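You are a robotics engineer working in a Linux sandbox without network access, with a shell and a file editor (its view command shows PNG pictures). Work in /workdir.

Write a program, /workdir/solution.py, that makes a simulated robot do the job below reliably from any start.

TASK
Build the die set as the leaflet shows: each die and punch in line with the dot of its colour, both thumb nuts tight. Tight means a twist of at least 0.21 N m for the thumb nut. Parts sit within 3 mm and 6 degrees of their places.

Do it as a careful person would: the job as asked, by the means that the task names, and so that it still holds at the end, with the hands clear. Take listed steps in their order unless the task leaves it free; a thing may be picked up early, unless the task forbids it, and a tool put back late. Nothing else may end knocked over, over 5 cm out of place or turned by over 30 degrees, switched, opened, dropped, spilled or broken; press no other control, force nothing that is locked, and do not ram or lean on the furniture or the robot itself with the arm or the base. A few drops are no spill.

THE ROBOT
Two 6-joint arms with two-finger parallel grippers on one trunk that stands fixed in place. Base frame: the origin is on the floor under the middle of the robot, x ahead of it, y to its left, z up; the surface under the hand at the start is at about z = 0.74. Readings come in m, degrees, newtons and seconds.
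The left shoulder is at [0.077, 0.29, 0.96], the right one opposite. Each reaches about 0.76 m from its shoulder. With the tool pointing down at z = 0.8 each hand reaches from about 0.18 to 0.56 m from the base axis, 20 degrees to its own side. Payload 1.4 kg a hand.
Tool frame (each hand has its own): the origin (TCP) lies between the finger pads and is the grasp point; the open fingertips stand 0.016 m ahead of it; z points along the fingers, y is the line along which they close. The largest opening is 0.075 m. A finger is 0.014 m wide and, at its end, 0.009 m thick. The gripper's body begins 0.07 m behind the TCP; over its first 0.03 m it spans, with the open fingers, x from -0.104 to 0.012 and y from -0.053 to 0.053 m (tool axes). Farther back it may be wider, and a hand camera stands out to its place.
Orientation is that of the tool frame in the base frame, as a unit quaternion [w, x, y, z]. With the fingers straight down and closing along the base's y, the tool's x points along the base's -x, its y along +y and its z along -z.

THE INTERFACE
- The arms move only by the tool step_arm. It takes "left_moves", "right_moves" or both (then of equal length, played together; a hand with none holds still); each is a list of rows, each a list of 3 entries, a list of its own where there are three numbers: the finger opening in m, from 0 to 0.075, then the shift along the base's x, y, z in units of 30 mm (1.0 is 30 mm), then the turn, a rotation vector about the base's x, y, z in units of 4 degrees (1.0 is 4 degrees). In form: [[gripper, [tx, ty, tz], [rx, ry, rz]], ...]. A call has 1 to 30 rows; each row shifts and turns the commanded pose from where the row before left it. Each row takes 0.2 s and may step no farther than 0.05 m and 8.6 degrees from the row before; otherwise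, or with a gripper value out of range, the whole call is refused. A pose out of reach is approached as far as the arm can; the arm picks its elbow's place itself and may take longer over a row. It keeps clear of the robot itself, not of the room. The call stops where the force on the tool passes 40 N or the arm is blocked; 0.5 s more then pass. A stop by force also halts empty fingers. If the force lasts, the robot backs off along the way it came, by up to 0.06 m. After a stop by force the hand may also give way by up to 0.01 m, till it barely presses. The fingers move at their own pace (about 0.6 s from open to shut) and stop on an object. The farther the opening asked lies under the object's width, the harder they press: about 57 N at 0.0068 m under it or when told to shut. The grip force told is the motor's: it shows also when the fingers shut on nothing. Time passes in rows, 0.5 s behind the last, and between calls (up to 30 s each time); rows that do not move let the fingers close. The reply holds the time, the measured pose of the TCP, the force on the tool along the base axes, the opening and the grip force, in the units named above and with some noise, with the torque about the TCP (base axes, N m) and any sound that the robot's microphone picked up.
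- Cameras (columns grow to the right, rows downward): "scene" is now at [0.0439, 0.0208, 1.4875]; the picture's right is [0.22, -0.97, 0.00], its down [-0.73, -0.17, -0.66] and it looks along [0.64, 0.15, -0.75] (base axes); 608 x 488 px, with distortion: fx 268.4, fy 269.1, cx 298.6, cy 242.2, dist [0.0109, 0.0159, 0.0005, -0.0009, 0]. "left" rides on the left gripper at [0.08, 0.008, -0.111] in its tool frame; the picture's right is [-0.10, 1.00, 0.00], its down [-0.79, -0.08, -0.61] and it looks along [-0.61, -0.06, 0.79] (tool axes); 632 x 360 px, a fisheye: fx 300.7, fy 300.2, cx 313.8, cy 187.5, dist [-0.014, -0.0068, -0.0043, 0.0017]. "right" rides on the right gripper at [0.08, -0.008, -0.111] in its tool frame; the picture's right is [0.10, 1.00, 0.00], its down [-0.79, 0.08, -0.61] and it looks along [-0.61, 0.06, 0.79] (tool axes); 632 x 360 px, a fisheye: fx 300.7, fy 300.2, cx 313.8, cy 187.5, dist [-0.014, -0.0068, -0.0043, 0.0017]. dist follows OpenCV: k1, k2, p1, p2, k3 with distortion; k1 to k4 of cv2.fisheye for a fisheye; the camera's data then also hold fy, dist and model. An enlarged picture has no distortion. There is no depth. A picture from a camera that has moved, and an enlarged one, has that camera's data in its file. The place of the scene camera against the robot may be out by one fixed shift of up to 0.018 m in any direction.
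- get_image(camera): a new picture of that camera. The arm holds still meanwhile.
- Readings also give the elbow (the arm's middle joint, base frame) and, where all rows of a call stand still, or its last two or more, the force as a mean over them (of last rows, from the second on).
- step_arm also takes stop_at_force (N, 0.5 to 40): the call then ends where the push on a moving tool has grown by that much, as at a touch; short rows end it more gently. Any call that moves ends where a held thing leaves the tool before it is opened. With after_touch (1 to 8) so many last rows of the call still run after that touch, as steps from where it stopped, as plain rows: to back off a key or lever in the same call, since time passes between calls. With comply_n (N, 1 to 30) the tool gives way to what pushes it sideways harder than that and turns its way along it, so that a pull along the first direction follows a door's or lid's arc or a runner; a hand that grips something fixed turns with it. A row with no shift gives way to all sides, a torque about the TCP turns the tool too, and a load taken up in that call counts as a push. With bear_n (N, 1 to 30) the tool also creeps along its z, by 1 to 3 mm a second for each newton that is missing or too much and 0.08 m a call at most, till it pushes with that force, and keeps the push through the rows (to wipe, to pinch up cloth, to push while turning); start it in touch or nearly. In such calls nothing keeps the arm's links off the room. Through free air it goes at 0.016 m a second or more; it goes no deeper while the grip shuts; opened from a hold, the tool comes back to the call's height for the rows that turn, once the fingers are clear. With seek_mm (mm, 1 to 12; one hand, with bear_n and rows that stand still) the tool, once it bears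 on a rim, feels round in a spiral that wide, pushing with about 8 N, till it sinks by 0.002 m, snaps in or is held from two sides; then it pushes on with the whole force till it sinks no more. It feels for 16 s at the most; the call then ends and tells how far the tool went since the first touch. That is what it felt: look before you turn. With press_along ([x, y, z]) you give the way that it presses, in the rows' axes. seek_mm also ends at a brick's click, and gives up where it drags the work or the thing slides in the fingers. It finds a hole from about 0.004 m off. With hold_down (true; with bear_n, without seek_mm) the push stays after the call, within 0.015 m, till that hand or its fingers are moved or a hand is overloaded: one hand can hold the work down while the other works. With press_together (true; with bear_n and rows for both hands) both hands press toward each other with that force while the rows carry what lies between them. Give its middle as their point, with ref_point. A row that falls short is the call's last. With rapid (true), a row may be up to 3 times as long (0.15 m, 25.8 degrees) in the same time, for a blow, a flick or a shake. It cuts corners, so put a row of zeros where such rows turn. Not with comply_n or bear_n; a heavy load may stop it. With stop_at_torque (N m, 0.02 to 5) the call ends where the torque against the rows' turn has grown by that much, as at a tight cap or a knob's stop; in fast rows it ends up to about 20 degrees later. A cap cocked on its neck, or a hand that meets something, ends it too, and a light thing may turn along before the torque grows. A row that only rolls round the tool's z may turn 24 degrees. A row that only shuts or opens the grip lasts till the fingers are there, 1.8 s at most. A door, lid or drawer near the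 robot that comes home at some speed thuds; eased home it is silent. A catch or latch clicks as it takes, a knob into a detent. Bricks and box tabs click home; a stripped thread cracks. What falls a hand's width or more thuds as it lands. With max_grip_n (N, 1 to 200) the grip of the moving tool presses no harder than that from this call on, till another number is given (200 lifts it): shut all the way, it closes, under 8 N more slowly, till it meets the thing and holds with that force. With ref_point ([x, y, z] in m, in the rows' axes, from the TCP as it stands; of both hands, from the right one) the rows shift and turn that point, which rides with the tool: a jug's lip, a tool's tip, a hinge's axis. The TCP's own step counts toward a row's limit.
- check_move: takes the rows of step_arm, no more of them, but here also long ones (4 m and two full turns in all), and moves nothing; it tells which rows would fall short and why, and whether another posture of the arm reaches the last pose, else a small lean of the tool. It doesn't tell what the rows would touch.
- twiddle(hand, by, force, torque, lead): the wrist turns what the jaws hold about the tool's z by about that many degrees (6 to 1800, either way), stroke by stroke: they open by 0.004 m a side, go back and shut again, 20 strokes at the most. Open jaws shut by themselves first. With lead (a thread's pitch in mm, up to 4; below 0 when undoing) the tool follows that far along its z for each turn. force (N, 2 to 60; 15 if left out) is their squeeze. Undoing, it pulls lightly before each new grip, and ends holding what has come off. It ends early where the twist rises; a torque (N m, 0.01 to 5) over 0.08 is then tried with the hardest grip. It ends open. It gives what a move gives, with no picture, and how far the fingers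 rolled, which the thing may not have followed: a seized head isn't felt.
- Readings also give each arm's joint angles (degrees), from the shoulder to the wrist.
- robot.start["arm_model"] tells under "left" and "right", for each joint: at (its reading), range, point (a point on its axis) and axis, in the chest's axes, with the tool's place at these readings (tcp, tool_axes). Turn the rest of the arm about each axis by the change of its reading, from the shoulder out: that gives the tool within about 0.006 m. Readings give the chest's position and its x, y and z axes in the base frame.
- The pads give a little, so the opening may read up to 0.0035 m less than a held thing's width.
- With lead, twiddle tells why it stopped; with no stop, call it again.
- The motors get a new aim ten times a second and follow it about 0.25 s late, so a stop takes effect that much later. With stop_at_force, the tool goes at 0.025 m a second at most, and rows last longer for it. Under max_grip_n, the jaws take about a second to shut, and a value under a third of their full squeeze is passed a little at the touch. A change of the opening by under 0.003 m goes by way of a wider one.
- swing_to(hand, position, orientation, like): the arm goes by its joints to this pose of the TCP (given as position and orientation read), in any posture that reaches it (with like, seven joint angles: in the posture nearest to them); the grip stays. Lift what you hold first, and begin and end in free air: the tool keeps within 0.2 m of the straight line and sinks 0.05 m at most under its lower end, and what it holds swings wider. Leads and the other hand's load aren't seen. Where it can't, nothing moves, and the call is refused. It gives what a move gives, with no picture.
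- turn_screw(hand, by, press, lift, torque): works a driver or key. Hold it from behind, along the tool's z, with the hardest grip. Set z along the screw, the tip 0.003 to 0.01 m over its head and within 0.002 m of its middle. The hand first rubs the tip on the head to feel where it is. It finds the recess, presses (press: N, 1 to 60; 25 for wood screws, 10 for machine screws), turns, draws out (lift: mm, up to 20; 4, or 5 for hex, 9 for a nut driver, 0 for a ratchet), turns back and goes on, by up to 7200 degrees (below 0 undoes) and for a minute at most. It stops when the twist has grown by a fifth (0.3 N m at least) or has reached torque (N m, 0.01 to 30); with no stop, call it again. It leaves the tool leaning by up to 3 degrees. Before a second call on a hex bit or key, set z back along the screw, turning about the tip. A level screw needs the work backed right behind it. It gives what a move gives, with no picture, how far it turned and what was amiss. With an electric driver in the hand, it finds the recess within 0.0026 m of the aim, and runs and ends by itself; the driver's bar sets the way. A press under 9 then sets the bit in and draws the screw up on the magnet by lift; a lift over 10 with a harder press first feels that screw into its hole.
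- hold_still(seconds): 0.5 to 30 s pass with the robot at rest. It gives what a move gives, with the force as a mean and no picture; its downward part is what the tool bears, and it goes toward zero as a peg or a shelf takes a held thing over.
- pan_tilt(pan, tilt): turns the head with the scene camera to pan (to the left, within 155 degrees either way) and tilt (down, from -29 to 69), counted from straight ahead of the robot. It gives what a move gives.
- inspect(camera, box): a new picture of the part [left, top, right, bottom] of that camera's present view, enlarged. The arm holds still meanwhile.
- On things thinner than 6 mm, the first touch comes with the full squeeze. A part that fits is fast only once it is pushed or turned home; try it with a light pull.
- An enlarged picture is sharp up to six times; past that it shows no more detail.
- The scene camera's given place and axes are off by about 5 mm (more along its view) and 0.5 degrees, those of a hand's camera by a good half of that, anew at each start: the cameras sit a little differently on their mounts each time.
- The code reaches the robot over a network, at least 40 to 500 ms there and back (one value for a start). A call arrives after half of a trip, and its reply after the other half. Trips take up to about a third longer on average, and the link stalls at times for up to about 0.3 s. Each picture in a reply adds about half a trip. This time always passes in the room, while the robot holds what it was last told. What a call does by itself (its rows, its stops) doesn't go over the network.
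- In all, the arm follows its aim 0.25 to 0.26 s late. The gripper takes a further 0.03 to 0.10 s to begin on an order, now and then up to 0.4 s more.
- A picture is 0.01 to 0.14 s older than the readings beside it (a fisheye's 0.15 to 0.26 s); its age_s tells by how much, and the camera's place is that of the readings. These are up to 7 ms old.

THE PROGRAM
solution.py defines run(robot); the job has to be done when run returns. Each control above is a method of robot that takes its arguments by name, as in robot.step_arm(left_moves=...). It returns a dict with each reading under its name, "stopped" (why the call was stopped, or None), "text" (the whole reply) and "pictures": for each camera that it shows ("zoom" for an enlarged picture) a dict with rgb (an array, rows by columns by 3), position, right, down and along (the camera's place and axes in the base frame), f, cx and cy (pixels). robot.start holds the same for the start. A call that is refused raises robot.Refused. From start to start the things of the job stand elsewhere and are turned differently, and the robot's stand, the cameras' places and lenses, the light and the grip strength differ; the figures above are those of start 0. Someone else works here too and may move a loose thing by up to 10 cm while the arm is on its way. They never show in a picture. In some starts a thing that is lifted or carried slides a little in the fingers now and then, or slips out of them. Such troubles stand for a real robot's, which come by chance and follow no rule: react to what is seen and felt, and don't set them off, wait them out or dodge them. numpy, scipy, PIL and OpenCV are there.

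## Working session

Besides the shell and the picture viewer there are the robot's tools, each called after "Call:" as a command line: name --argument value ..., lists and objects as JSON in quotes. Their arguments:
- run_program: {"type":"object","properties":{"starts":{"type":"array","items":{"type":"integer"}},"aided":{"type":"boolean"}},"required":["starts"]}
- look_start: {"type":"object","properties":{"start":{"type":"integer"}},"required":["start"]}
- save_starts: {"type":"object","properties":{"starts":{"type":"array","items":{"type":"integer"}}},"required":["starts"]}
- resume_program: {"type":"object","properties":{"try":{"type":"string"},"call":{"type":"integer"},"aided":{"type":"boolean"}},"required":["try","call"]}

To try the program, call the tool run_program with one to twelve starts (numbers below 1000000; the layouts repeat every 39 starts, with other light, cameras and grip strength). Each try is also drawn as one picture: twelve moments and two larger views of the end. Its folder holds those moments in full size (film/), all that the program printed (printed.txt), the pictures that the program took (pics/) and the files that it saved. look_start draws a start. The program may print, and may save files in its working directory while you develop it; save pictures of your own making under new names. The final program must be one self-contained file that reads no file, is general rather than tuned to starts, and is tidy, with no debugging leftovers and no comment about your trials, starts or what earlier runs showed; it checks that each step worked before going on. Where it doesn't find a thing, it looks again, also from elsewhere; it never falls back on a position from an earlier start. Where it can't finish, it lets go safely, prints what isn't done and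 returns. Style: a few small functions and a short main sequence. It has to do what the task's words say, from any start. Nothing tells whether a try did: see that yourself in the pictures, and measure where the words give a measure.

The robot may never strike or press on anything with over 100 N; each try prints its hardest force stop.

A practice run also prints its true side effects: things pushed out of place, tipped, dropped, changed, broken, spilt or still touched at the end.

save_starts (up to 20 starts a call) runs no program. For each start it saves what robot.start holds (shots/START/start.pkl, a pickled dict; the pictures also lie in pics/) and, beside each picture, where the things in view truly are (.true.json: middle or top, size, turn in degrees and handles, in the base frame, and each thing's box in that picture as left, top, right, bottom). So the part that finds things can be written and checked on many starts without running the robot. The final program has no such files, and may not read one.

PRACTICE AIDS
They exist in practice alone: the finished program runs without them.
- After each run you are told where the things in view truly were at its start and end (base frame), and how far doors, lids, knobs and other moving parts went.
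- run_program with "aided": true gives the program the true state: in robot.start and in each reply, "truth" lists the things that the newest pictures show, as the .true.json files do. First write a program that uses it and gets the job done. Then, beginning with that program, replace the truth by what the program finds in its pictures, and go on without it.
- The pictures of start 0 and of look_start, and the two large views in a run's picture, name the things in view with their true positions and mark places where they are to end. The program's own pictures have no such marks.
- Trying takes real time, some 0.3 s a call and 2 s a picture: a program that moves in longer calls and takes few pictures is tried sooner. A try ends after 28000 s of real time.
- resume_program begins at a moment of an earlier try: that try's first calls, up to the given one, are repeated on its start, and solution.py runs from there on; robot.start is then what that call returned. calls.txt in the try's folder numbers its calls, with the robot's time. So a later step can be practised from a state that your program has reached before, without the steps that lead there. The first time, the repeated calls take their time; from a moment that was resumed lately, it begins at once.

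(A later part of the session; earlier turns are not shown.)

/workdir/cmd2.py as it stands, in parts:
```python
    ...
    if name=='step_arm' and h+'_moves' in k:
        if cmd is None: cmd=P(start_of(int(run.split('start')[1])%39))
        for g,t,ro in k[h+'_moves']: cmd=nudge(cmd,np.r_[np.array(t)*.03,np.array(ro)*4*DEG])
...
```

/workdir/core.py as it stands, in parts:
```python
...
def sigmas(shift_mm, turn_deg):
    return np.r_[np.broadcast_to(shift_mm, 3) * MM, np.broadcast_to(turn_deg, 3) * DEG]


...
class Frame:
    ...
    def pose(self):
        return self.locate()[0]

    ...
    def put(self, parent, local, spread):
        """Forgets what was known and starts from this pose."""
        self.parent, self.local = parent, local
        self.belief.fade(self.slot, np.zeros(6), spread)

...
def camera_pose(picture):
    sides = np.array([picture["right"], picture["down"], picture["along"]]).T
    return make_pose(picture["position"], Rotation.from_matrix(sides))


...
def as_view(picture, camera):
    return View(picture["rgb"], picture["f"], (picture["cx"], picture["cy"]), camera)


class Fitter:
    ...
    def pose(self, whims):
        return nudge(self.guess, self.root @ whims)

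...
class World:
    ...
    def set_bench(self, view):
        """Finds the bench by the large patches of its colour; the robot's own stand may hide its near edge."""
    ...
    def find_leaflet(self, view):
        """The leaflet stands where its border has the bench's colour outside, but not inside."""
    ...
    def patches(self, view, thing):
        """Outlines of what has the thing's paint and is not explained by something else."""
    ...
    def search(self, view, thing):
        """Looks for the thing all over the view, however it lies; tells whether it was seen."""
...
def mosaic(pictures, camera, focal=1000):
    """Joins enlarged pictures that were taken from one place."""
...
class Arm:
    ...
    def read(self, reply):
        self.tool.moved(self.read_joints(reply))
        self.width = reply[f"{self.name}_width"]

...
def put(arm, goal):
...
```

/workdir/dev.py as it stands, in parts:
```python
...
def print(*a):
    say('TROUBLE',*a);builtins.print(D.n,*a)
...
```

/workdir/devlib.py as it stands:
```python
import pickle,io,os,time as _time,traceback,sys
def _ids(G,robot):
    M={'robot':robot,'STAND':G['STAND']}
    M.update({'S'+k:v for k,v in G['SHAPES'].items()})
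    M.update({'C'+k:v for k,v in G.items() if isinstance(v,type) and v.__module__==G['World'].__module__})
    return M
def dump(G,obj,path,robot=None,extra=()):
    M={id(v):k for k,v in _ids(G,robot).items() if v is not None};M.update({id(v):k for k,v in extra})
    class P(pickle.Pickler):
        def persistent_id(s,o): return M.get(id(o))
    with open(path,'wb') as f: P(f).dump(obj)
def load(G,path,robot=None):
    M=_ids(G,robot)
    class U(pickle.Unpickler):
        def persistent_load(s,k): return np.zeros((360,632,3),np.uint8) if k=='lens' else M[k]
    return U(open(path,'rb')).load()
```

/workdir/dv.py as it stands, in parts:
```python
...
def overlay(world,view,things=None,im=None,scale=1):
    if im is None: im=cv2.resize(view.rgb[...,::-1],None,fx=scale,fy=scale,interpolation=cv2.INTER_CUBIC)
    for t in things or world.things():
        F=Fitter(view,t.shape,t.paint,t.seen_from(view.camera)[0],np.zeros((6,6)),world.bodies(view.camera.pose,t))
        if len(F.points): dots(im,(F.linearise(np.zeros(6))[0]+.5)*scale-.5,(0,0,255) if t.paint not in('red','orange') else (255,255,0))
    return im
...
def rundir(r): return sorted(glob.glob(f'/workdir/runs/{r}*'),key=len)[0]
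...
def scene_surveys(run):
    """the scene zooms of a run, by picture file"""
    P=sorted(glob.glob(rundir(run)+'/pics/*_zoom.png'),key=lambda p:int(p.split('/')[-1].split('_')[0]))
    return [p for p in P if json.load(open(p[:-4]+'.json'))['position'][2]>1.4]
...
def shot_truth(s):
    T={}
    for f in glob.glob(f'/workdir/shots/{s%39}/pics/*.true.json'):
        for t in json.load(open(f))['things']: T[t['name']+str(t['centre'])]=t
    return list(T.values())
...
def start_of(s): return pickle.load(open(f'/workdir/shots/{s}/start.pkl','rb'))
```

```bash
cd /workdir && cat dv.py && cat t_survey.py && ls runs/038_start24 runs/038_start24/pics && cat dev.py
```

```text
from core import *
import pickle,time,glob,sys
np.set_printoptions(precision=3,suppress=True,linewidth=200)
def dots(im,uv,col,r=8):
    for u in uv:
        if np.all(np.abs(u)<1e4): cv2.circle(im,tuple(np.round(u*16).astype(int)),r,col,-1,cv2.LINE_AA,4)
def overlay(world,view,things=None,im=None,scale=1):
    if im is None: im=cv2.resize(view.rgb[...,::-1],None,fx=scale,fy=scale,interpolation=cv2.INTER_CUBIC)
    for t in things or world.things():
        F=Fitter(view,t.shape,t.paint,t.seen_from(view.camera)[0],np.zeros((6,6)),world.bodies(view.camera.pose,t))
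        if len(F.points): dots(im,(F.linearise(np.zeros(6))[0]+.5)*scale-.5,(0,0,255) if t.paint not in('red','orange') else (255,255,0))
    return im
def offsets(world,view,t,span=3):
    """per edge: mean offset in mm (outward for rings) and held share, at the believed pose"""
    T=t.seen_from(view.camera)[0];F=Fitter(view,t.shape,t.paint,T,np.zeros((6,6)),world.bodies(view.camera.pose,t))
    if len(F.points)<5: return {}
    P,_,N=t.shape.outline(inv(T)[:3,3]);N=N[F.visible(T,P)]
    px,n,J=F.linearise(np.zeros(6));tg,s=view.edges_near(px,n,span);o=((tg-px)*n).sum(1)
    out=np.cross(F.tangents,[0,0,1.]);flank=norm(out,axis=1)<.5;out[flank]=F.points[flank]*[1,1,0]
    for k in np.unique(N):
        m=N==k
        if np.ptp(F.tangents[m],axis=0).max()<1e-6 and not flank[m][0]: out[m]*=np.sign(out[m][0]@F.points[m][0])
    out/=norm(out,axis=1,keepdims=True)+1e-9;g=(J[:,:3]*(out@T[:3,:3].T)).sum(1)/1000
    return {int(k):(np.median((o/g)[(N==k)&(s>3)]),((N==k)&(s>3)).sum()/(N==k).sum(),np.median(np.abs(o/g-np.median((o/g)[(N==k)&(s>3)]))[(N==k)&(s>3)])) for k in np.unique(N) if ((N==k)&(s>3)).sum()>2}
def survey_log(run):
    L=pickle.load(open(run+'/log.pkl','rb'))
    Zs=[r['pictures']['zoom'] for n,k,r in L if n=='inspect' and k['camera']=='scene']
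    p=[r['pictures']['scene'] for n,k,r in L if n=='get_image'][0]
    K=np.array([[p['f'],0,p['cx']],[0,p['fy'],p['cy']],[0,0,1]]);K2=K.copy();K2[1,1]=p['f']
    w=World();w.head.put(None,camera_pose(p),sigmas(10,.5))
    v0=View(cv2.undistort(p['rgb'],K,np.array(p['dist']),None,K2),p['f'],(p['cx'],p['cy']),w.head);w.set_bench(v0)
    v=mosaic(Zs,w.head);w.find_leaflet(v)
    return w,v,v0,L
exec(open('/workdir/devlib.py').read())
import core as _core
def rundir(r): return sorted(glob.glob(f'/workdir/runs/{r}*'),key=len)[0]
def at(run,n):
    """world, arm and view just before the picture of call n was used"""
    d=rundir(run);w,name,f,c=load(vars(_core),f'{d}/snap/{n:04d}.pkl');arm=[a for a in w.arms if a.name==name][0]
    p=picfile(run,n) if os.path.isdir(d+'/pics') else None
    for a in w.arms: vars(a.tool).setdefault('load',NO_LOAD)
    for t in w.kit: vars(t).setdefault('goal',None)
    return w,arm,View(cv2.imread(p)[...,::-1].copy() if p else np.zeros((632,632,3),np.uint8),f,c,arm.camera)
def calls(run):
    f=open(rundir(run)+'/calls.pkl','rb');L=[]
    while True:
        try: L.append(pickle.load(f))
        except EOFError: return L
def sheet(run,ns,out='tmp/a.png',cols=3,size=500,raw=False,after=True):
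    ims=[]
    for n in ns:
        w,arm,v=at(run,n)
        if after and not raw:
            for t in sorted(w.things(),key=lambda t:t is not arm.held): w.observe(v,t)
        im=v.rgb[...,::-1].copy() if raw else overlay(w,v)
        im=cv2.resize(im,(size,size),interpolation=cv2.INTER_AREA)[::-1,::-1].copy();cv2.putText(im,str(n),(5,20),0,.6,(255,255,255),2);ims.append(im)
    while len(ims)%cols: ims.append(0*ims[0])
    cv2.imwrite(out,np.vstack([np.hstack(ims[i:i+cols]) for i in range(0,len(ims),cols)]))
def picfile(run,n):
    ns=[c[0] for c in calls(run) if c[1]=='inspect'];P=sorted(glob.glob(rundir(run)+'/pics/*_zoom.png'),key=lambda p:int(p.split('/')[-1].split('_')[0]))
    return P[ns.index(n)+len(P)-len(ns)] if len(P)>=len(ns) else P[ns.index(n)]
class _R:
    def __init__(s,st): s.start=st
def true_world(s):
    import os
    f=f'/workdir/tmp/w{s}.pkl'
    if os.path.exists(f):
        w=load(vars(_core),f)
        for t in w.kit: vars(t).setdefault('goal',None);vars(t).setdefault('tight',False)
        return w
    if os.path.exists(f'/workdir/runs/008_start{s}'): w,v,v0,L=survey_log(f'/workdir/runs/008_start{s}');T=L[0][2]['truth']
    else: w,v=resurvey([d for d in sorted(glob.glob(f'/workdir/runs/*_start{s}')) if os.path.isdir(d+'/pics')][-1].split('/')[-1]);T=shot_truth(s)
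    for t in w.kit: w.search(v,t)
    w.find_rack(v);w.arms=[Arm(_R(start_of(s)),w,h) for h in SIDES]
    for t in w.kit:
        m=[0,0,t.shape.height/2];c=carry(t.pose,np.array([m]))[0]
        M=[np.array(a['centre']) for a in T if a['name']==str(t) or t.kind=='base' and 'base' in a['name']]
        if M:
            e=min(M,key=lambda e:norm(e-c))
            if norm(e-c)<.04:
                for k in(X,Y): t.pin(None,[m],k,e[k],.001)
    for a in w.arms: a.robot=None;a.lens=None
    dump(vars(_core),w,f);return w
def nearest(w,arm,k=3):
    S=w.solids(arm.held);names={id(so):f'{x}#{i}' for x in w.things() for i,so in enumerate(x.shape.solids)};names.update({id(so):n for so,n in zip(FURNITURE+[STAND],['top','wall','sill','stand'])})
    R=[(arm.room(arm.tool.q[None],[x])[0]/MM,names[id(x[0])]) for x in S];return [(round(a,1),b) for a,b in sorted(R)[:k]]
import json,os
def pic(f):
    d=json.load(open(f[:-4]+'.json'));d['rgb']=cv2.imread(f)[...,::-1].copy();return d
def scene_surveys(run):
    """the scene zooms of a run, by picture file"""
    P=sorted(glob.glob(rundir(run)+'/pics/*_zoom.png'),key=lambda p:int(p.split('/')[-1].split('_')[0]))
    return [p for p in P if json.load(open(p[:-4]+'.json'))['position'][2]>1.4]
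def resurvey(run):
    P=list(map(pic,scene_surveys(run)[:5]));w=World();w.head.put(None,camera_pose(P[0]),sigmas(10,.5));w.set_bench(as_view(P[0],w.head))
    v=mosaic(P[1:],w.head);w.find_leaflet(v);return w,v
def shot_truth(s):
    T={}
    for f in glob.glob(f'/workdir/shots/{s%39}/pics/*.true.json'):
        for t in json.load(open(f))['things']: T[t['name']+str(t['centre'])]=t
    return list(T.values())
def survey_at(run,n):
    """the scene mosaic's pictures taken last before call n"""
    ns=[c[0] for c in calls(run) if c[1]=='inspect' and c[2]['camera']=='scene' and c[0]<=n][-4:]
    return [pic(picfile(run,k)) for k in ns]
def last_snap(run,n):
    S=sorted(int(f[-8:-4]) for f in glob.glob(rundir(run)+'/snap/[0-9]*.pkl'));return at(run,max(s for s in S if s<=n))
def restock(run,n,name=None):
    """the world as it was for the scene survey before call n, arms parked, hands empty"""
    w,arm,v=last_snap(run,[c[0] for c in calls(run) if c[1]=='inspect' and c[2]['camera']=='scene' and c[0]<=n][-4])
    for a in w.arms:
        if a.held: a.held.hand_to(None);a.held.found,a.held,a.tool.load=False,None,NO_LOAD
        a.tool.moved(PARKED)
    return w,mosaic(survey_at(run,n),w.head)

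def start_of(s): return pickle.load(open(f'/workdir/shots/{s}/start.pkl','rb'))
from dv import *
for run in sys.argv[1:] or sorted(glob.glob('runs/008_*'))+sorted(glob.glob('runs/033_*')):
    t0=time.time();w,v=survey_log(run)[:2] if '008' in run else resurvey(run[5:]);T=shot_truth(int(run.split('start')[1]));out=[]
    for t in w.kit: w.search(v,t)
    w.find_rack(v);e=w.rack.pose[:2,3]-w.kit[3].pose[:2,3];out=[f'{w.fit(v,w.rack).score:.2f} {norm(e)*1000:.0f}']
    for t in w.kit:
        f=t.found;c=carry(t.pose,np.array([[0,0,t.shape.height/2]]))[0]
        M=[np.array(a['centre'])-c for a in T if a['name']==str(t) or t.kind=='base' and 'base' in a['name']]
        e=min(M,key=norm) if M else None
        if not f or (M and (norm(e)>.03 or abs(e[2])>.004)) or lean(t.pose)>.1: out.append(f"{t.paint[:3]}{t.kind[:3]} {f}"+(f'({norm(e)*1000:.0f},{e[2]*1000:.0f})' if M else '')+('' if lean(t.pose)<.05 else f' L{lean(t.pose)/DEG:.0f}'))
    print(run[5:],w.rack.found,''.join(c[0] for c in w.read_dots(v)),f'{time.time()-t0:.1f}s',' '.join(out))
runs/038_start24:
calls.pkl
calls.txt
dev.log
film
film.png
pics
printed.txt
snap
solution.py

runs/038_start24/pics:
000_left.json
000_left.png
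000_right.json
000_right.png
000_scene.json
000_scene.png
001_zoom.json
001_zoom.png
004_zoom.json
004_zoom.png
008_zoom.json
008_zoom.png
009_zoom.json
009_zoom.png
010_zoom.json
010_zoom.png
011_zoom.json
011_zoom.png
012_zoom.json
012_zoom.png
015_zoom.json
015_zoom.png
016_zoom.json
016_zoom.png
017_zoom.json
017_zoom.png
018_zoom.json
018_zoom.png
019_zoom.json
019_zoom.png
022_zoom.json
022_zoom.png
023_zoom.json
023_zoom.png
024_zoom.json
024_zoom.png
025_zoom.json
025_zoom.png
026_zoom.json
026_zoom.png
029_zoom.json
029_zoom.png
030_zoom.json
030_zoom.png
031_zoom.json
031_zoom.png
032_zoom.json
032_zoom.png
033_zoom.json
033_zoom.png
exec(open('/workdir/devlib.py').read())
np.set_printoptions(precision=1,suppress=True,linewidth=220)
G=globals();D=type('D',(),dict(n=0,t=0,world=None,log=open('dev.log','w',buffering=1),depth=0,rob=None,last=None,truth={},cpu=0))
os.makedirs('snap',exist_ok=True)
import builtins
def say(*a): builtins.print(f'{D.n:4d} {D.t:6.1f}'+' '*D.depth,*a,file=D.log)
class Rec:
    def __init__(s,robot): s.robot=robot;s.start=robot.start;s.Refused=robot.Refused
    def __getattr__(s,n):
        def f(**k):
            r=getattr(s.robot,n)(**k);D.n+=1;D.t=r.get('t',D.t)
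            for a in r.get('truth',()): D.truth.setdefault(a['name'],{})[D.n]=D.truth.get(a['name'],{}).get(D.n,[])+[a]
            if 'left_position' in r: D.last=r
            if r.get('stopped') or 'sound' in r['text'].lower() or 'heard' in r['text'].lower(): say('!!',n,r['stopped'],[l for l in r['text'].split('\n') if not l.startswith(('left','right','chest','head','t:'))])
            with open('calls.pkl','ab') as fh: pickle.dump((D.n,n,k,{a:b for a,b in r.items() if a!='pictures'}),fh)
            return r
        return f
def snap(name,obj): dump(G,obj,f'snap/{name}.pkl',D.rob,[('lens',a.lens['rgb']) for a in D.world.arms])
def wrap(owner,name,before=None,after=None):
    f=G[name] if owner is None else getattr(owner,name)
    def g(*a,**k):
        c=before(*a,**k) if before else None;D.depth+=1
        try: r=f(*a,**k)
        finally: D.depth-=1
        if after: after(c,r,*a,**k)
        return r
    G.__setitem__(name,g) if owner is None else setattr(owner,name,g)
def tw(t): return np.r_[t[:3]/MM,t[3:]/DEG]
def _view(c,v,arm,*a,**k): snap(f'{D.n:04d}',(D.world,arm.name,v.focal,v.centre))
wrap(Arm,'view',after=_view)
def _fit(c,f,w,view,thing,bodies=None,**k):
    if bodies is None and (f.pose is not None): D.fits.append(f'{f.score:.2f}')
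D.fits=[]
wrap(World,'fit',after=_fit)
def _ob0(w,view,thing,*a,**k): D.fits=[];return thing.seen_from(view.camera.parent)[0]
def _ob(c,r,w,view,thing,*a,**k):
    if not D.fits: return
    p=thing.seen_from(view.camera.parent)[0];s=''
    if view.camera.parent: s=f'sd{np.sqrt(np.diag(thing.doubt(view.camera.parent)))[:3]/MM}'
    say('see' if r else 'MISS',thing,'/'.join(D.fits),'d',tw(gap(p,c)),s,f'f{view.focal:.0f}')
wrap(World,'observe',_ob0,_ob)
wrap(World,'search',after=lambda c,r,w,v,t:say('search',t,r,t.pose[:3,3]/MM,f'L{lean(t.pose)/DEG:.0f}',t.parent))
def _sl(c,r,arm,pose,*a,**k): say('slide',f'{norm(c)/MM:.1f}','miss',tw(gap(pose,arm.tool.pose)),'F',D.last[arm.name+'_force'])
wrap(Arm,'slide',lambda arm,pose,*a,**k:gap(pose,arm.tool.pose)[:3],_sl)
wrap(Arm,'travel',after=lambda c,r,arm,q:say('travel',arm.name,q/DEG,'miss',(q-arm.tool.q)/DEG))
wrap(Arm,'grip',after=lambda c,r,arm,o:say('grip',f'{o/MM:.1f} -> {arm.width/MM:.1f}',D.last[arm.name+'_gripper_force']))
wrap(Arm,'see_fingers',after=lambda c,r,arm:say('fingers',r,tw(arm.world.belief.mean[arm.camera.slot])))
def _pk(arm,t,g,o): say('PICK',t,arm.name,f'tilt {np.degrees(np.arcsin(-g[2,0])):.0f} roll {np.degrees(np.arcsin(g[2,1])):.0f}',g[:3,3]/MM,'SCANT'*(o==SCANT))
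wrap(None,'pick',_pk,lambda c,r,arm,t,g,o:say('hold',tw(gap(t.seen_from(arm.tool)[0],inv(g)))))
wrap(None,'put',lambda arm,g:(say('PUT',arm.held,g.frame,g.pose[:3,3]/MM),arm.held)[1],lambda t,r,arm,g:say('result',t,(inv(placed(g))@t.pose)[:3,3]/MM,f'L{lean(inv(placed(g))@t.pose)/DEG:.1f}'))
wrap(None,'next_move',lambda *a,**k:_time.process_time(),lambda c,r,*a,**k:say(f'plan cost {r.cost:.1f} {_time.process_time()-c:.1f}s'))
wrap(None,'plan_release',after=lambda c,r,arm,g:say(f'release {r[1]/MM:.1f}'))
wrap(None,'look_at_work',after=lambda c,r,arm,g:say('over',(inv(placed(g)@turn(Z,heading(inv(placed(g))@arm.held.pose)*0))@arm.held.pose)[:3,3]/MM,f'entry {g.entry/MM:.0f} L{lean(inv(placed(g))@arm.held.pose)/DEG:.1f}'))
def begin(robot):
    """a fresh world, or the one saved at the moment named in /workdir/resume.txt"""
    rob=D.rob=Rec(robot)
    if robot.start.get('t',0)>0:
        run,n=[l.split() for l in open('/workdir/resume.txt') if l.split()[0].split('start')[1]==os.getcwd().split('start')[-1]][0];D.n=int(n)
        D.world,state=load(G,f'/workdir/runs/{run}/snap/cp{int(n):04d}.pkl',rob)
        for a in D.world.arms: vars(a.tool).setdefault('load',NO_LOAD)
        rob.start=dict(robot.start,pictures={'scene':dict(rgb=np.zeros((488,608,3),np.uint8),**state.pop('scene'))},)
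        return rob,D.world,state
    D.world=World();D.world.arms=[Arm(rob,D.world,h) for h in SIDES]
    return rob,D.world,None
def checkpoint(**state):
    p=D.rob.start['pictures']['scene'];say('CHECKPOINT',D.n)
    snap(f'cp{D.n:04d}',(D.world,dict(state,scene={k:p[k] for k in('f','cx','cy')})))
def guarded(f):
    def run(robot):
        try: f(robot)
        except Exception as e:
            say(traceback.format_exc());builtins.print('EXC',D.n,repr(e)[:200])
        builtins.print('cpu',round(_time.process_time()))
    return run
def print(*a):
    say('TROUBLE',*a);builtins.print(D.n,*a)
def job(robot,upto=99):
    rob,w,st=begin(robot)
    if st is None:
        dots=survey(rob,w);say(dots)
        for arm in w.arms[::-1]: get_bearings(arm)
        st=dict(dots=dots)
    D.dots=st['dots']
    for t in w.kit: vars(t).setdefault('tight',False);vars(t).setdefault('goal',None)
    try: assemble(rob,w,D.dots)
    except Trouble as e: print('STOP',e)
    checkpoint(dots=D.dots);stand_clear(w)
    builtins.print('undone',[str(t) for t in w.kit[2:] if not t.fitted],[t.tight for t in w.parts('nut')])
    return rob,w
_install,_tighten=install,tighten
def install(robot,w,t,g,**k):
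    t.goal=g
    if not t.fitted or k:
        if hasattr(D,'dots') and not k: checkpoint(dots=D.dots)
        _install(robot,w,t,g,**k)
def tighten(robot,w,t,to_the_end=True):
    if not t.tight and (to_the_end or over_seat(t)>2*MM):
        if hasattr(D,'dots'): checkpoint(dots=D.dots)
        _tighten(robot,w,t,to_the_end)
def _sw(c,r,arm,poses,stride,free=True,**k):
    if k: say('sweep',len(poses),k,r,'J6',D.last[arm.name+'_joint angles'][-1],'F',D.last[arm.name+'_force'],'T',D.last[arm.name+'_wrist_torque'],D.last[arm.name+'_gripper_force'])
wrap(Arm,'sweep',after=_sw)
wrap(None,'turn_nut',after=lambda c,r,arm,nut,h,p,*a:say('NUT',arm.name,len(h)*5,f'gap {over_seat(nut)/MM:.1f}',r))
def _ez(c,r,arm,p,s):
    if c[1:-1].min(initial=1)<5*MM and c.min()<min(c[0],c[-1])-.5*MM or r[0] is not p: say(f'leeway {c.min()/MM:.1f} room {r[1].min()/MM:.1f} ends {c[0]/MM:.1f} {c[-1]/MM:.1f} bent',np.abs(r[0]-p).max(0)/DEG)
wrap(Arm,'eased',lambda arm,p,s:arm.room(p,s),_ez)
```

```bash
cd /workdir && cat > t_s24.py <<'E'
from dv import *
run='038_start24';S=scene_surveys(run)
ims=[]
for k in range(4):
    P=list(map(pic,S[5*k:5*k+5]));w=World();w.head.put(None,camera_pose(P[0]),sigmas(10,.5));w.set_bench(as_view(P[0],w.head))
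    v=mosaic(P[1:],w.head);w.find_leaflet(v)
    for t in w.kit: w.search(v,t)
    print(k,w.bench.pose[:3,3],w.bench_half,[(str(t),t.found) for t in w.kit if not t.found])
    if k==0:
        im=overlay(w,v)
        w.base.found=False
        for p in w.patches(v,w.base): cv2.polylines(im,[p],True,(0,255,0),1)
        cv2.imwrite('tmp/a.png',im)
print([ (t['name'],t['centre']) for t in shot_truth(24)])
E
timeout 300 python t_s24.py
```

```text
0 [0.357 0.146 0.74 ] [0.222 0.577] [('silver base', False), ('bronze spacer', False)]
1 [0.358 0.146 0.74 ] [0.222 0.575] [('silver base', False), ('bronze spacer', False)]
2 [0.356 0.145 0.74 ] [0.222 0.578] [('silver base', False), ('bronze spacer', False)]
3 [0.357 0.146 0.74 ] [0.223 0.576] [('silver base', False), ('bronze spacer', False)]
[('die set base', [0.249, 0.215, 0.804]), ('green die', [0.27, -0.193, 0.752]), ('green punch', [0.375, -0.149, 0.777]), ('red die', [0.332, -0.107, 0.798]), ('red punch', [0.373, -0.228, 0.777]), ('yellow die', [0.329, -0.227, 0.798]), ('yellow punch', [0.376, -0.109, 0.777]), ('blue die', [0.246, -0.296, 0.752]), ('blue punch', [0.374, -0.188, 0.777]), ('black stripper plate', [0.357, 0.493, 0.756]), ('silver punch plate', [0.431, 0.509, 0.757]), ('orange top plate', [0.261, 0.535, 0.757]), ('bronze spacer', [0.44, -0.13, 0.748]), ('purple spring', [0.348, -0.301, 0.756]), ('bronze spacer', [0.19, -0.272, 0.748]), ('purple spring', [0.28, -0.253, 0.756])]
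```

View /workdir/tmp/a.png

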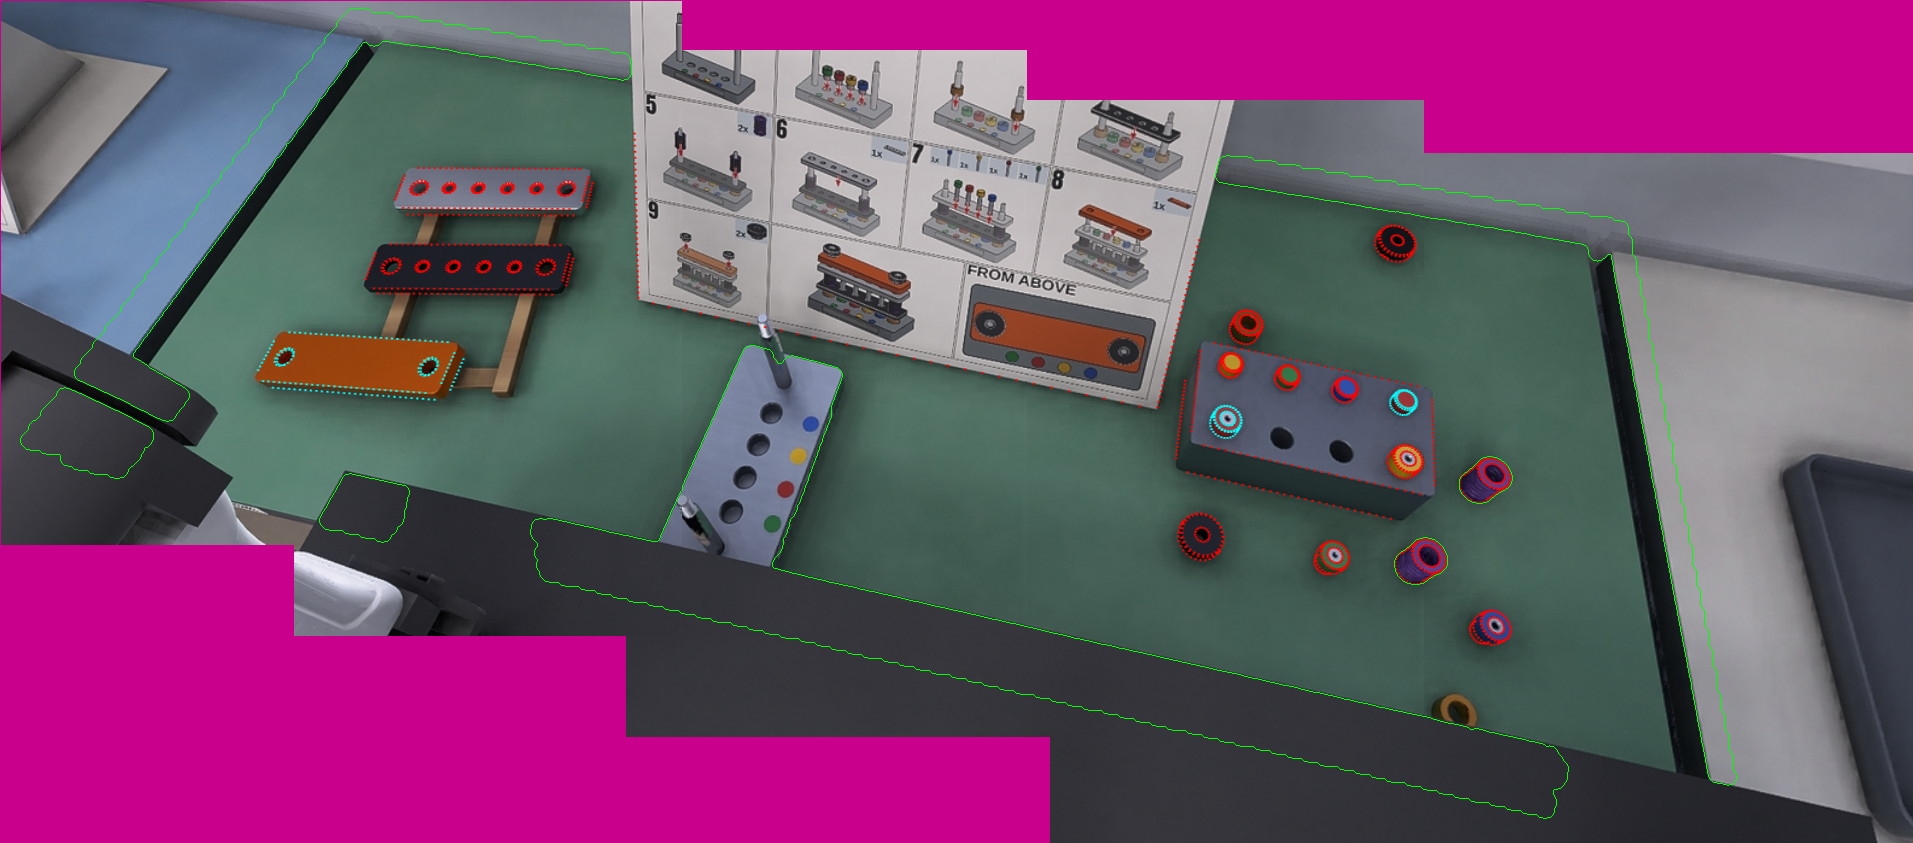

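```bash
cd /workdir && cp -r src tmp/src_038 && cat src/40_vision.py | sed -n 1,110p && cat sub.py
```

```text
# ---------------------------------------------------------------- fitting shapes to pictures

BENCH_RGB, UNPAINTED = np.array([85, 125, 110]), (200, 0, 140)
PAINTS = {  # ranges of hue, saturation and brightness, with the bench balanced to BENCH_RGB
    "bench": ((140, 180), (0.2, 0.45), (0.15, 1)),
    "green": ((105, 148), (0.27, 1), (0.15, 1)),
    "red": ((-25, 11), (0.28, 1), (0.15, 1)),
    "yellow": ((36, 65), (0.3, 1), (0.3, 1)),
    "blue": ((205, 238), (0.42, 1), (0.2, 1)),
    "purple": ((243, 300), (0.25, 1), (0.08, 1)),
    "orange": ((10, 33), (0.6, 1), (0.25, 1)),
    "bronze": ((12, 95), (0.25, 1), (0.05, 1)),
    "black": ((180, 300), (0, 0.6), (0, 0.45)),
    "silver": ((185, 300), (0, 0.45), (0.25, 1)),
}
Fit = namedtuple("Fit", "score whims pose information pull")
NO_FIT = Fit(0.0, None, None, None, None)


def best_fit(fits):
    return max(fits, key=lambda fit: fit.score)


def camera_pose(picture):
    sides = np.array([picture["right"], picture["down"], picture["along"]]).T
    return make_pose(picture["position"], Rotation.from_matrix(sides))


def hidden(points, eye, bodies):
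    """Which points cannot be seen from the eye; each body is given by its planes."""
    planes = np.array(bodies)
    at_eye = planes[..., :3] @ eye + planes[..., 3] + 0.3 * MM
    slope = np.tensordot(points - eye, planes[..., :3], (1, 2))
    crossing = -at_eye / np.where(slope == 0, 1e-12, slope)
    enters = np.where(slope < 0, crossing, 0).max(2)
    leaves = np.where(slope < 0, 1, crossing).min(2)
    return (enters < np.minimum(leaves, 1)).any(1)


def window_mean(images, numbers, pixels, reach):
    """The mean of the windows round these pixels, each cut from its own half-size image."""
    total = np.zeros((2 * reach + 1, 2 * reach + 1), np.float32)
    for number, (u, v) in zip(numbers, (pixels / 2 - reach).round().astype(int).tolist()):
        top, left = max(-v, 0), max(-u, 0)
        window = images[number][v + top:max(v + len(total), 0), u + left:max(u + len(total), 0)]
        total[top:top + window.shape[0], left:left + window.shape[1]] += window
    return total / len(pixels)


class View:
    """A picture without distortion, and the frame of its camera."""

    def __init__(self, rgb, focal, centre, camera):
        self.rgb, self.focal, self.centre, self.camera = rgb, focal, np.array(centre), camera
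        self.size, self.masks = np.array(rgb.shape[1::-1]), {}
        self.image = cv2.GaussianBlur(255 * (rgb.astype(np.float32) / 255) ** 0.75, (0, 0), 0.7)

    def project(self, points):
        return self.centre + self.focal * points[..., :2] / np.maximum(points[..., 2:], 0.01)

    def on_level(self, pixels, z):
        """Where the rays through these pixels meet the height z."""
        pose = self.camera.pose
        rays = np.c_[(pixels - self.centre) / self.focal, np.ones(len(pixels))] @ pose[:3, :3].T
        return pose[:3, 3] + rays * (z - pose[Z, 3]) / rays[:, 2:]

    def shows(self, points, bodies):
        pixels = self.project(points)
        return ((pixels > 3) & (pixels < self.size - 4)).all(1) & ~hidden(points, np.zeros(3), bodies)

    @cached_property
    def hsv(self):
        smooth = cv2.GaussianBlur(self.rgb.astype(np.float32) / 255, (0, 0), 0.8)
        hue, saturation, value = cv2.split(cv2.cvtColor(smooth, cv2.COLOR_RGB2HSV))
        bench = (np.abs(hue - 160) < 22) & (np.abs(saturation - 0.32) < 0.12) & (value > 0.2)
        if bench.mean() > 0.03:
            gain = BENCH_RGB / 255 / np.median(smooth[bench][::7], axis=0)
            smooth *= gain / gain.mean() * np.clip(gain.mean(), 0.7, 1.3)
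        return cv2.split(cv2.cvtColor(np.minimum(smooth, 1), cv2.COLOR_RGB2HSV))

    def mask(self, paint):
        if paint not in self.masks:
            ((low, high), saturations, values), (hue, saturation, value) = PAINTS[paint], self.hsv
            fits = ((hue >= low) & (hue <= high)) | (hue >= low + 360)
            if saturations[0] == 0:
                fits |= saturation < 0.14
            for channel, (least, most) in ((saturation, saturations), (value, values)):
                fits &= (channel >= least) & (channel <= most)
            self.masks[paint] = fits.astype(np.uint8)
        return self.masks[paint]

    def share(self, paint, points):
        """The share of these points, or of each set of them, that is seen on that paint."""
        pixels = np.clip(self.project(points).round().astype(int), 0, self.size - 1)
        return self.mask(paint)[pixels[..., 1], pixels[..., 0]].mean(-1)

    @cached_property
    def ridges(self):
        """At half size and for eight directions, how near each pixel is to an edge across it."""
        small = cv2.resize(self.image, None, fx=0.5, fy=0.5, interpolation=cv2.INTER_AREA)
        dx, dy = (cv2.Sobel(small, cv2.CV_32F, *order) / 8 for order in ((1, 0), (0, 1)))
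        across = [norm(dx * float(np.cos(a)) + dy * float(np.sin(a)), axis=2) for a in np.arange(8) * np.pi / 8]
        maps = []
        for k in range(8):
            strength = np.maximum(across[k] - across[k - 4], 0)
            near = cv2.GaussianBlur(cv2.dilate(strength / (strength + 6), np.ones((3, 3))), (0, 0), 1)
            maps.append(near - 0.7 * cv2.blur(near, (21, 21)))
        return maps

def sub(f,a,b,n=1):
    import glob
    f=glob.glob(f'/workdir/src/{f}*.py')[0] if isinstance(f,int) else f
    s=open(f).read(); assert s.count(a)>=1,(f,a); assert n is None or s.count(a)==n,(f,s.count(a),a); open(f,'w').write(s.replace(a,b))
```

```bash
cd /workdir && python - <<'E'
s=open('cmd2.py').read()
s=s.replace("cmd=P(start_of(int(run.split('start')[1])%39))","cmd=[x for x in load(vars(sys.modules['core']),f'{rundir(run)}/snap/0001.pkl')[0].arms if x.name==h][0].aim")
open('cmd2.py','w').write(s)
E
timeout 200 python cmd2.py 038_start53 left 1 620 | grep 'aim-cmd' | awk '{printf "%s ", $0; if (NR%2==0) print ""}' | sed 's/aim-cmd//g; s/  */ /g' | tail -60
```

```text
218 [-1.2 0.4 -1.4] [0.1 0.4 0.2] 220 [-1.2 0.4 -1.4] [0.1 0.4 0.2] 
222 [-1.2 0.4 -1.4] [0.1 0.4 0.2] 224 [-1.2 0.4 -1.4] [0.1 0.4 0.2] 
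226 [-1.2 0.4 -1.4] [0.1 0.4 0.2] 229 [-1.3 0.4 -1.4] [0.1 0.3 0.2] 
232 [-1.1 0.2 -1.2] [-0.2 -0.1 0.2] 234 [-1.1 0.2 -1.2] [-0.2 -0.1 0.2] 
236 [-1.1 0.2 -1.2] [-0.2 -0.1 0.2] 239 [-1.1 0.2 -1.2] [-0.2 -0.1 0.2] 
241 [-1.1 0.2 -1.2] [-0.2 -0.1 0.2] 245 [-1.1 0.2 -1.2] [-0.2 -0.1 0.2] 
249 [-1.1 0.2 -1.2] [-0.2 -0.1 0.2] 251 [-1.1 0.2 -1.2] [-0.2 -0.1 0.2] 
253 [-1.1 0.2 -1.2] [-0.2 -0.1 0.2] 255 [-1.1 0.2 -1.2] [-0.2 -0.1 0.2] 
257 [-1.1 0.2 -1.2] [-0.2 -0.1 0.2] 259 [-1.1 0.2 -1.2] [-0.2 -0.1 0.2] 
262 [-1.1 0.2 -1.2] [-0.2 -0.1 0.2] 265 [-1.1 0.1 -1.1] [-0.2 -0.1 0.1] 
267 [-1. -0. -1.1] [-0.2 -0.1 0.1] 269 [-0.9 -0.4 -1.3] [-0.2 -0.1 0. ] 
274 [-0.6 -0.5 -0.7] [-0.2 -0.1 -0. ] 277 [-0.5 -0.6 -0.6] [ 0.2 0. -0. ] 
279 [-0.3 -0.5 -0.6] [0.2 0.1 0. ] 281 [-0.3 -0.5 -0.6] [0.2 0.1 0. ] 
283 [-0.3 -0.5 -0.6] [0.2 0.1 0. ] 285 [-0.3 -0.5 -0.6] [0.2 0.1 0. ] 
287 [-0.3 -0.5 -0.6] [0.2 0.1 0. ] 289 [-0.3 -0.5 -0.6] [0.2 0.1 0. ] 
291 [-0.3 -0.5 -0.6] [0.2 0.1 0. ] 295 [-0.5 -0.4 -0.5] [0.2 0.1 0. ] 
297 [-0.6 -0.4 -0.3] [-0.2 0.1 -0. ] 299 [-0.6 -0.4 -0.2] [-0.2 0.1 -0. ] 
301 [-0.7 -0.3 -0.1] [-0.2 0.1 -0.1] 304 [-0.8 -0.3 -0.1] [-0.1 0.2 -0.1] 
306 [-0.7 -0.4 -0.2] [ 0.1 0.1 -0.1] 309 [-0.5 -0.6 -0.3] [ 0. 0.1 -0.1] 
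311 [-0.5 -0.6 -0.3] [ 0. 0.1 -0.1] 313 [-0.5 -0.6 -0.3] [ 0. 0.1 -0.1] 
315 [-0.5 -0.6 -0.3] [ 0. 0.1 -0.1] 317 [-0.5 -0.6 -0.3] [ 0. 0.1 -0.1] 
319 [-0.5 -0.6 -0.3] [ 0. 0.1 -0.1] 322 [-0.6 -0.6 -0.4] [ 0. 0.1 -0.1] 
324 [-0.8 -0.4 -0.5] [ 0.1 0. -0.1] 326 [-0.7 -0.3 -0.5] [ 0.2 0. -0. ] 
328 [-0.8 -0.1 -0.5] [ 0.2 0. -0. ] 331 [-0.8 -0.1 -0.7] [ 0.2 0. -0. ] 
333 [-0.8 -0.1 -0.6] [ 0.2 0.1 -0. ] 335 [-0.8 -0.2 -0.7] [ 0.1 0.1 -0.1] 
337 [-0.8 -0.2 -0.7] [ 0.1 0.1 -0.1] 339 [-0.8 -0.2 -0.7] [ 0.1 0.1 -0.1] 
341 [-0.8 -0.2 -0.7] [ 0.1 0.1 -0.1] 343 [-0.8 -0.2 -0.7] [ 0.1 0.1 -0.1] 
345 [-0.8 -0.2 -0.7] [ 0.1 0.1 -0.1] 348 [-0.7 0.1 -0.7] [ 0.2 0.2 -0. ] 
351 [-0.6 0.1 -0.8] [-0.1 -0.2 -0.1] 353 [-0.6 -0.1 -0.9] [-0.1 -0.2 -0.1] 
355 [-0.8 -0.3 -1.2] [-0.2 -0.1 -0. ] 361 [-1. -0.5 -1.1] [-0.2 -0. -0. ] 
364 [-0.2 -0.7 -1.1] [ 0.1 -0.1 0. ] 368 [ 0.6 -0.8 -1. ] [-0.1 -0.3 -0. ] 
370 [ 0.6 -0.8 -1. ] [-0.1 -0.3 -0. ] 372 [ 0.6 -0.8 -1. ] [-0.1 -0.3 -0. ] 
374 [ 0.6 -0.8 -1. ] [-0.1 -0.3 -0. ] 376 [ 0.6 -0.8 -1. ] [-0.1 -0.3 -0. ] 
380 [ 0.3 -0.8 -1.1] [-0. -0.2 -0. ] 382 [ 0.6 -0.8 -1.1] [-0.2 0. 0. ] 
384 [ 0.4 -0.5 -1. ] [-0.2 0. 0.1] 387 [ 0.2 -0.1 -1.1] [-0.2 0. 0.3] 
393 [ 0.2 0.1 -1.1] [-0.2 0.1 0.5] 395 [ 0.1 0.1 -1.1] [-0.1 -0.1 0.4] 
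397 [ 0.1 0.1 -1. ] [-0.1 -0.1 0.4] 399 [ 0.1 0.1 -1. ] [-0.1 -0.1 0.4] 
401 [ 0.1 0.1 -1. ] [-0.1 -0.1 0.4] 403 [ 0.1 0.1 -1. ] [-0.1 -0.1 0.4] 
405 [ 0.1 0.1 -1. ] [-0.1 -0.1 0.4] 408 [-0.1 0.4 -0.9] [-0.1 -0.1 0.5] 
411 [ 0. 0.2 -0.8] [ 0. -0.1 0.3] 413 [ 0. 0.2 -0.8] [ 0. -0.1 0.3] 
415 [ 0. 0.2 -0.8] [ 0. -0.1 0.3] 420 [ 0. 0.2 -0.8] [ 0. -0.1 0.3] 
422 [ 0. 0.2 -0.8] [ 0. -0.1 0.3] 426 [ 0. 0.2 -0.8] [ 0. -0.1 0.3] 
432 [ 0. 0.2 -0.8] [ 0. -0.1 0.3] 435 [ 0. 0.2 -0.8] [ 0. -0.1 0.3] 
438 [ 0. 0.3 -0.6] [-0.2 0. 0.1] 441 [-0.3 0.1 -0.4] [-0.1 0. 0. ] 
444 [-0.6 0.5 -0.8] [-0. 0.1 -0. ] 448 [-0.7 0.6 -0.8] [ 0.1 0.2 -0.1] 
450 [-0.4 0.4 -0.8] [ 0.2 0. -0.1] 454 [-0.6 -0.3 -1.1] [-0.1 0.2 -0. ] 
457 [-0.7 -0.3 -1. ] [-0.1 0.2 -0. ] 460 [-0.7 -0.3 -1. ] [-0.1 0.2 -0. ] 
463 [-0.7 -0.3 -1. ] [-0.1 0.2 -0. ] 465 [-0.7 -0.3 -1. ] [-0.1 0.2 -0. ] 
467 [-0.7 -0.3 -1. ] [-0.1 0.2 -0. ] 470 [-0.7 -0.3 -1. ] [-0.1 0.2 -0. ] 
473 [-0.7 -0.3 -1. ] [-0.1 0.2 -0. ] 477 [-1.2 1.5 -0.1] [ 0.5 0.3 -0.2] 
484 [-1.8 4.8 2. ] [ 1.5 0.5 -0.3] 487 [-1.8 4.8 2. ] [ 1.5 0.5 -0.3] 
490 [-1.8 4.8 2. ] [ 1.5 0.5 -0.3] 494 [-2.3 7.8 2.1] [ 2.1 0.6 -0.2] 
501 [-3.1 12.5 3.5] [ 3.2 0.9 -0.1] 504 [-3.1 12.5 3.5] [ 3.2 0.9 -0.1] 
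507 [-3.1 12.5 3.5] [ 3.2 1. -0.1] 511 [-3.6 12.4 2.9] [ 3.3 1.2 -0.1] 
513 [-3.6 12.4 2.9] [ 3.3 1.2 -0.2] 516 [-3.6 12.4 2.9] [ 3.2 1.2 -0.2] 
519 [-3.6 12.4 2.9] [ 3.2 1.3 -0.2] 523 [-4.6 13.1 3.4] [ 3.4 1.5 -0.1] 
530 [-6.1 13.9 3.6] [ 3.6 2. -0.1] 533 [-6.1 13.9 3.6] [ 3.5 2.1 -0.1] 
536 [-6.1 13.9 3.6] [ 3.5 2.1 -0.1] 540 [-6.1 14.4 3.1] [ 3.5 2.1 -0. ] 
547 [-5.3 15. 2.7] [ 3.6 2. -0.2] 550 [-5.3 15. 2.7] [ 3.6 2.1 -0.2] 
553 [-5.3 15. 2.7] [ 3.5 2.2 -0.2] 
```

```bash
cd /workdir; timeout 200 python cmd2.py 038_start45 left 505 545 | cut -c1-250
```

```text
505 1 q [ 33.7  33.7 114.7  32.5  90.7   3.7] cmdq-q [-0.   0.1 -0.2  0.  -0.1 -0.1] d [ 1.  -0.6  0.4] F [-1.0, 0.5, -0.1] []
506 4 q [ 33.8  29.5 113.6  37.8  90.9   3.6] cmdq-q [-0.2 -0.9 -0.6  0.6  0.1 -0.1] d [ 4.  -0.9  6.1] F [-0.3, -1.2, -2.5] []
507    aim-cmd [-0.1  0.4  0.7] [-0.2  0.3 -0. ]
508 14 q [ 19.5   9.7 107.4  63.1  91.3  -4.9] cmdq-q [ 0.  -0.1  0.  -0.1 -0.  -0.1] d [0. 0. 0.] F [-0.8, 0.8, 0.7] ['stopped in row 7 (left hand): the held thing left the tool; the commanded pose is now the measured one']
509 1 q [ 19.7   9.7 107.9  63.   91.3  -4.9] cmdq-q [-0.2 -0.1 -0.5 -0.  -0.  -0.1] d [2.3 0.1 1.8] F [0.0, -0.4, 0.8] []
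510 1 q [ 19.6   9.7 107.9  63.   91.2  -4.7] cmdq-q [-0.1 -0.1 -0.5 -0.   0.1 -0.3] d [2.3 0.  1.8] F [1.1, -0.2, 1.4] []
511 17 q [-85.7  -9.3 111.   79.4  89.8  -0.3] cmdq-q [ 0.4 -1.1 -0.6  0.9 -0.2  0.6] d [ 2.3 -2.8  5.9] F [-0.3, 2.8, 1.9] []
516 13 q [ -5.   -3.8 115.1  70.1  91.5   0.6] cmdq-q [ 0.2  0.4 -0.8 -0.2  0.6  0.2] d [3.8 1.  0.8] F [0.0, 0.8, 1.2] []
517    aim-cmd [-3.3 -0.9 -5.1] [-0.3  1.   0.3]
518 13 q [-84.8 -10.3 110.1  80.   90.2  -0.2] cmdq-q [ 0.5 -0.7 -1.4  0.7 -0.4  0.6] d [3.2 1.3 7.7] F [0.1, -2.2, -3.6] []
520    aim-cmd [-3.2 -1.  -4.9] [-1.  -0.   0.1]
522 23 q [56.6 39.9 57.6 83.7 90.   6.2] cmdq-q [-0.1 -0.1 -0.8  0.1  0.5 -0.3] d [ 3.1 -0.6  3.5] F [-4.3, 5.7, -2.7] []
523    aim-cmd [-3.4 -0.8 -5.4] [0.8 0.8 0.2]
524 13 q [ 54.5 -22.6 145.5  38.9 129.   61.8] cmdq-q [-0.6 -0.9 -0.1 -0.2  1.  -0.8] d [4.7 2.2 5.2] F [1.0, -3.5, 1.3] []
525    aim-cmd [-3.4 -0.8 -5.5] [-0.4  1.   0.1]
526 22 q [ 54.2  13.9 136.2   5.5 132.8  67.2] cmdq-q [ 0.2  2.1  2.7  1.8 -3.7 -7. ] d [-27.7  23.  -29.1] F [0.5, -0.7, 2.1] []
527 2 q [ 54.1  13.8 133.5   3.1 136.8  72.5] cmdq-q [ 0.  -0.5  2.3  2.7 -3.  -6. ] d [-20.8  16.6 -17.1] F [-0.7, 0.0, -1.8] []
528 1 q [ 54.   13.8 133.5   2.9 136.8  72.5] cmdq-q [ 0.1 -0.5  2.3  2.9 -3.  -6. ] d [-21.6  16.9 -17.5] F [-0.9, -1.1, -1.9] []
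530 23 q [-80.6 -18.3 108.5  83.5  88.5  15.1] cmdq-q [ -3.5   7.3   1.   -3.3   1.6 -14.4] d [-23.6  19.6 -25.8] F [-0.6, 2.2, 2.9] []
531 2 q [-72.8 -25.2 106.3  86.4  89.5  33.4] cmdq-q [ -6.5   6.6   1.   -2.5  -0.5 -17.2] d [-24.5  20.8 -21.5] F [-1.4, 0.8, -3.6] []
532 1 q [-72.6 -25.2 106.   86.6  89.5  33.5] cmdq-q [ -6.7   6.6   1.3  -2.7  -0.5 -17.3] d [-25.   20.9 -22.6] F [0.1, 0.3, -3.2] []
534 17 q [-59.6 -27.8 104.3  87.4  93.7  49.4] cmdq-q [ 54.7  15.   12.7 -20.9  -1.7 -49.3] d [ 107.1 -103.6  -96.9] F [-1.9, 1.2, -0.4] []
535 13 q [-61.6 -27.9 104.   87.4  93.7  50.7] cmdq-q [ 4.1  0.7 -1.3  0.6  1.4  0.5] d [ 7.  -3.7  3.2] F [1.6, -0.8, -3.1] []
536 25 q [50.3 35.2 65.7 68.7 90.   3.8] cmdq-q [ 0.2  2.7 -4.2  1.4 -0.1 -4.6] d [ 7.5 -6.3 -0.9] F [-3.7, 5.4, -1.9] []
537    aim-cmd [-4.2 -0.1 -4.9] [0.5 0.7 1. ]
538 17 q [-14.6  -7.  121.3  66.   92.7  44.6] cmdq-q [ 1.8  1.5 -1.1 -0.3  0.1 -1.6] d [ 5.7 -4.3 -1.1] F [3.0, 0.0, 1.4] []
539    aim-cmd [-4.6  1.  -3.8] [-0.5  0.2  1.6]
540 16 q [-10.3 -19.1 130.4  57.8  74.5 -50.2] cmdq-q [ 2.4  0.5 -0.2 -1.4  0.2 -2.3] d [ 8.4 -5.6 -0.6] F [2.4, 1.3, 1.8] []
541    aim-cmd [-5.4  1.6 -3.1] [-0.2  0.9  2. ]
542 19 q [-86.2  -9.8 109.4  80.1  90.2   0.9] cmdq-q [ 2.8 -0.4 -0.1  0.7  0.3 -0.8] d [ 7.2 -3.1  1.7] F [0.7, -3.7, -3.1] []
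544    aim-cmd [-6.1  2.1 -2.7] [-0.4 -0.   2.5]
```

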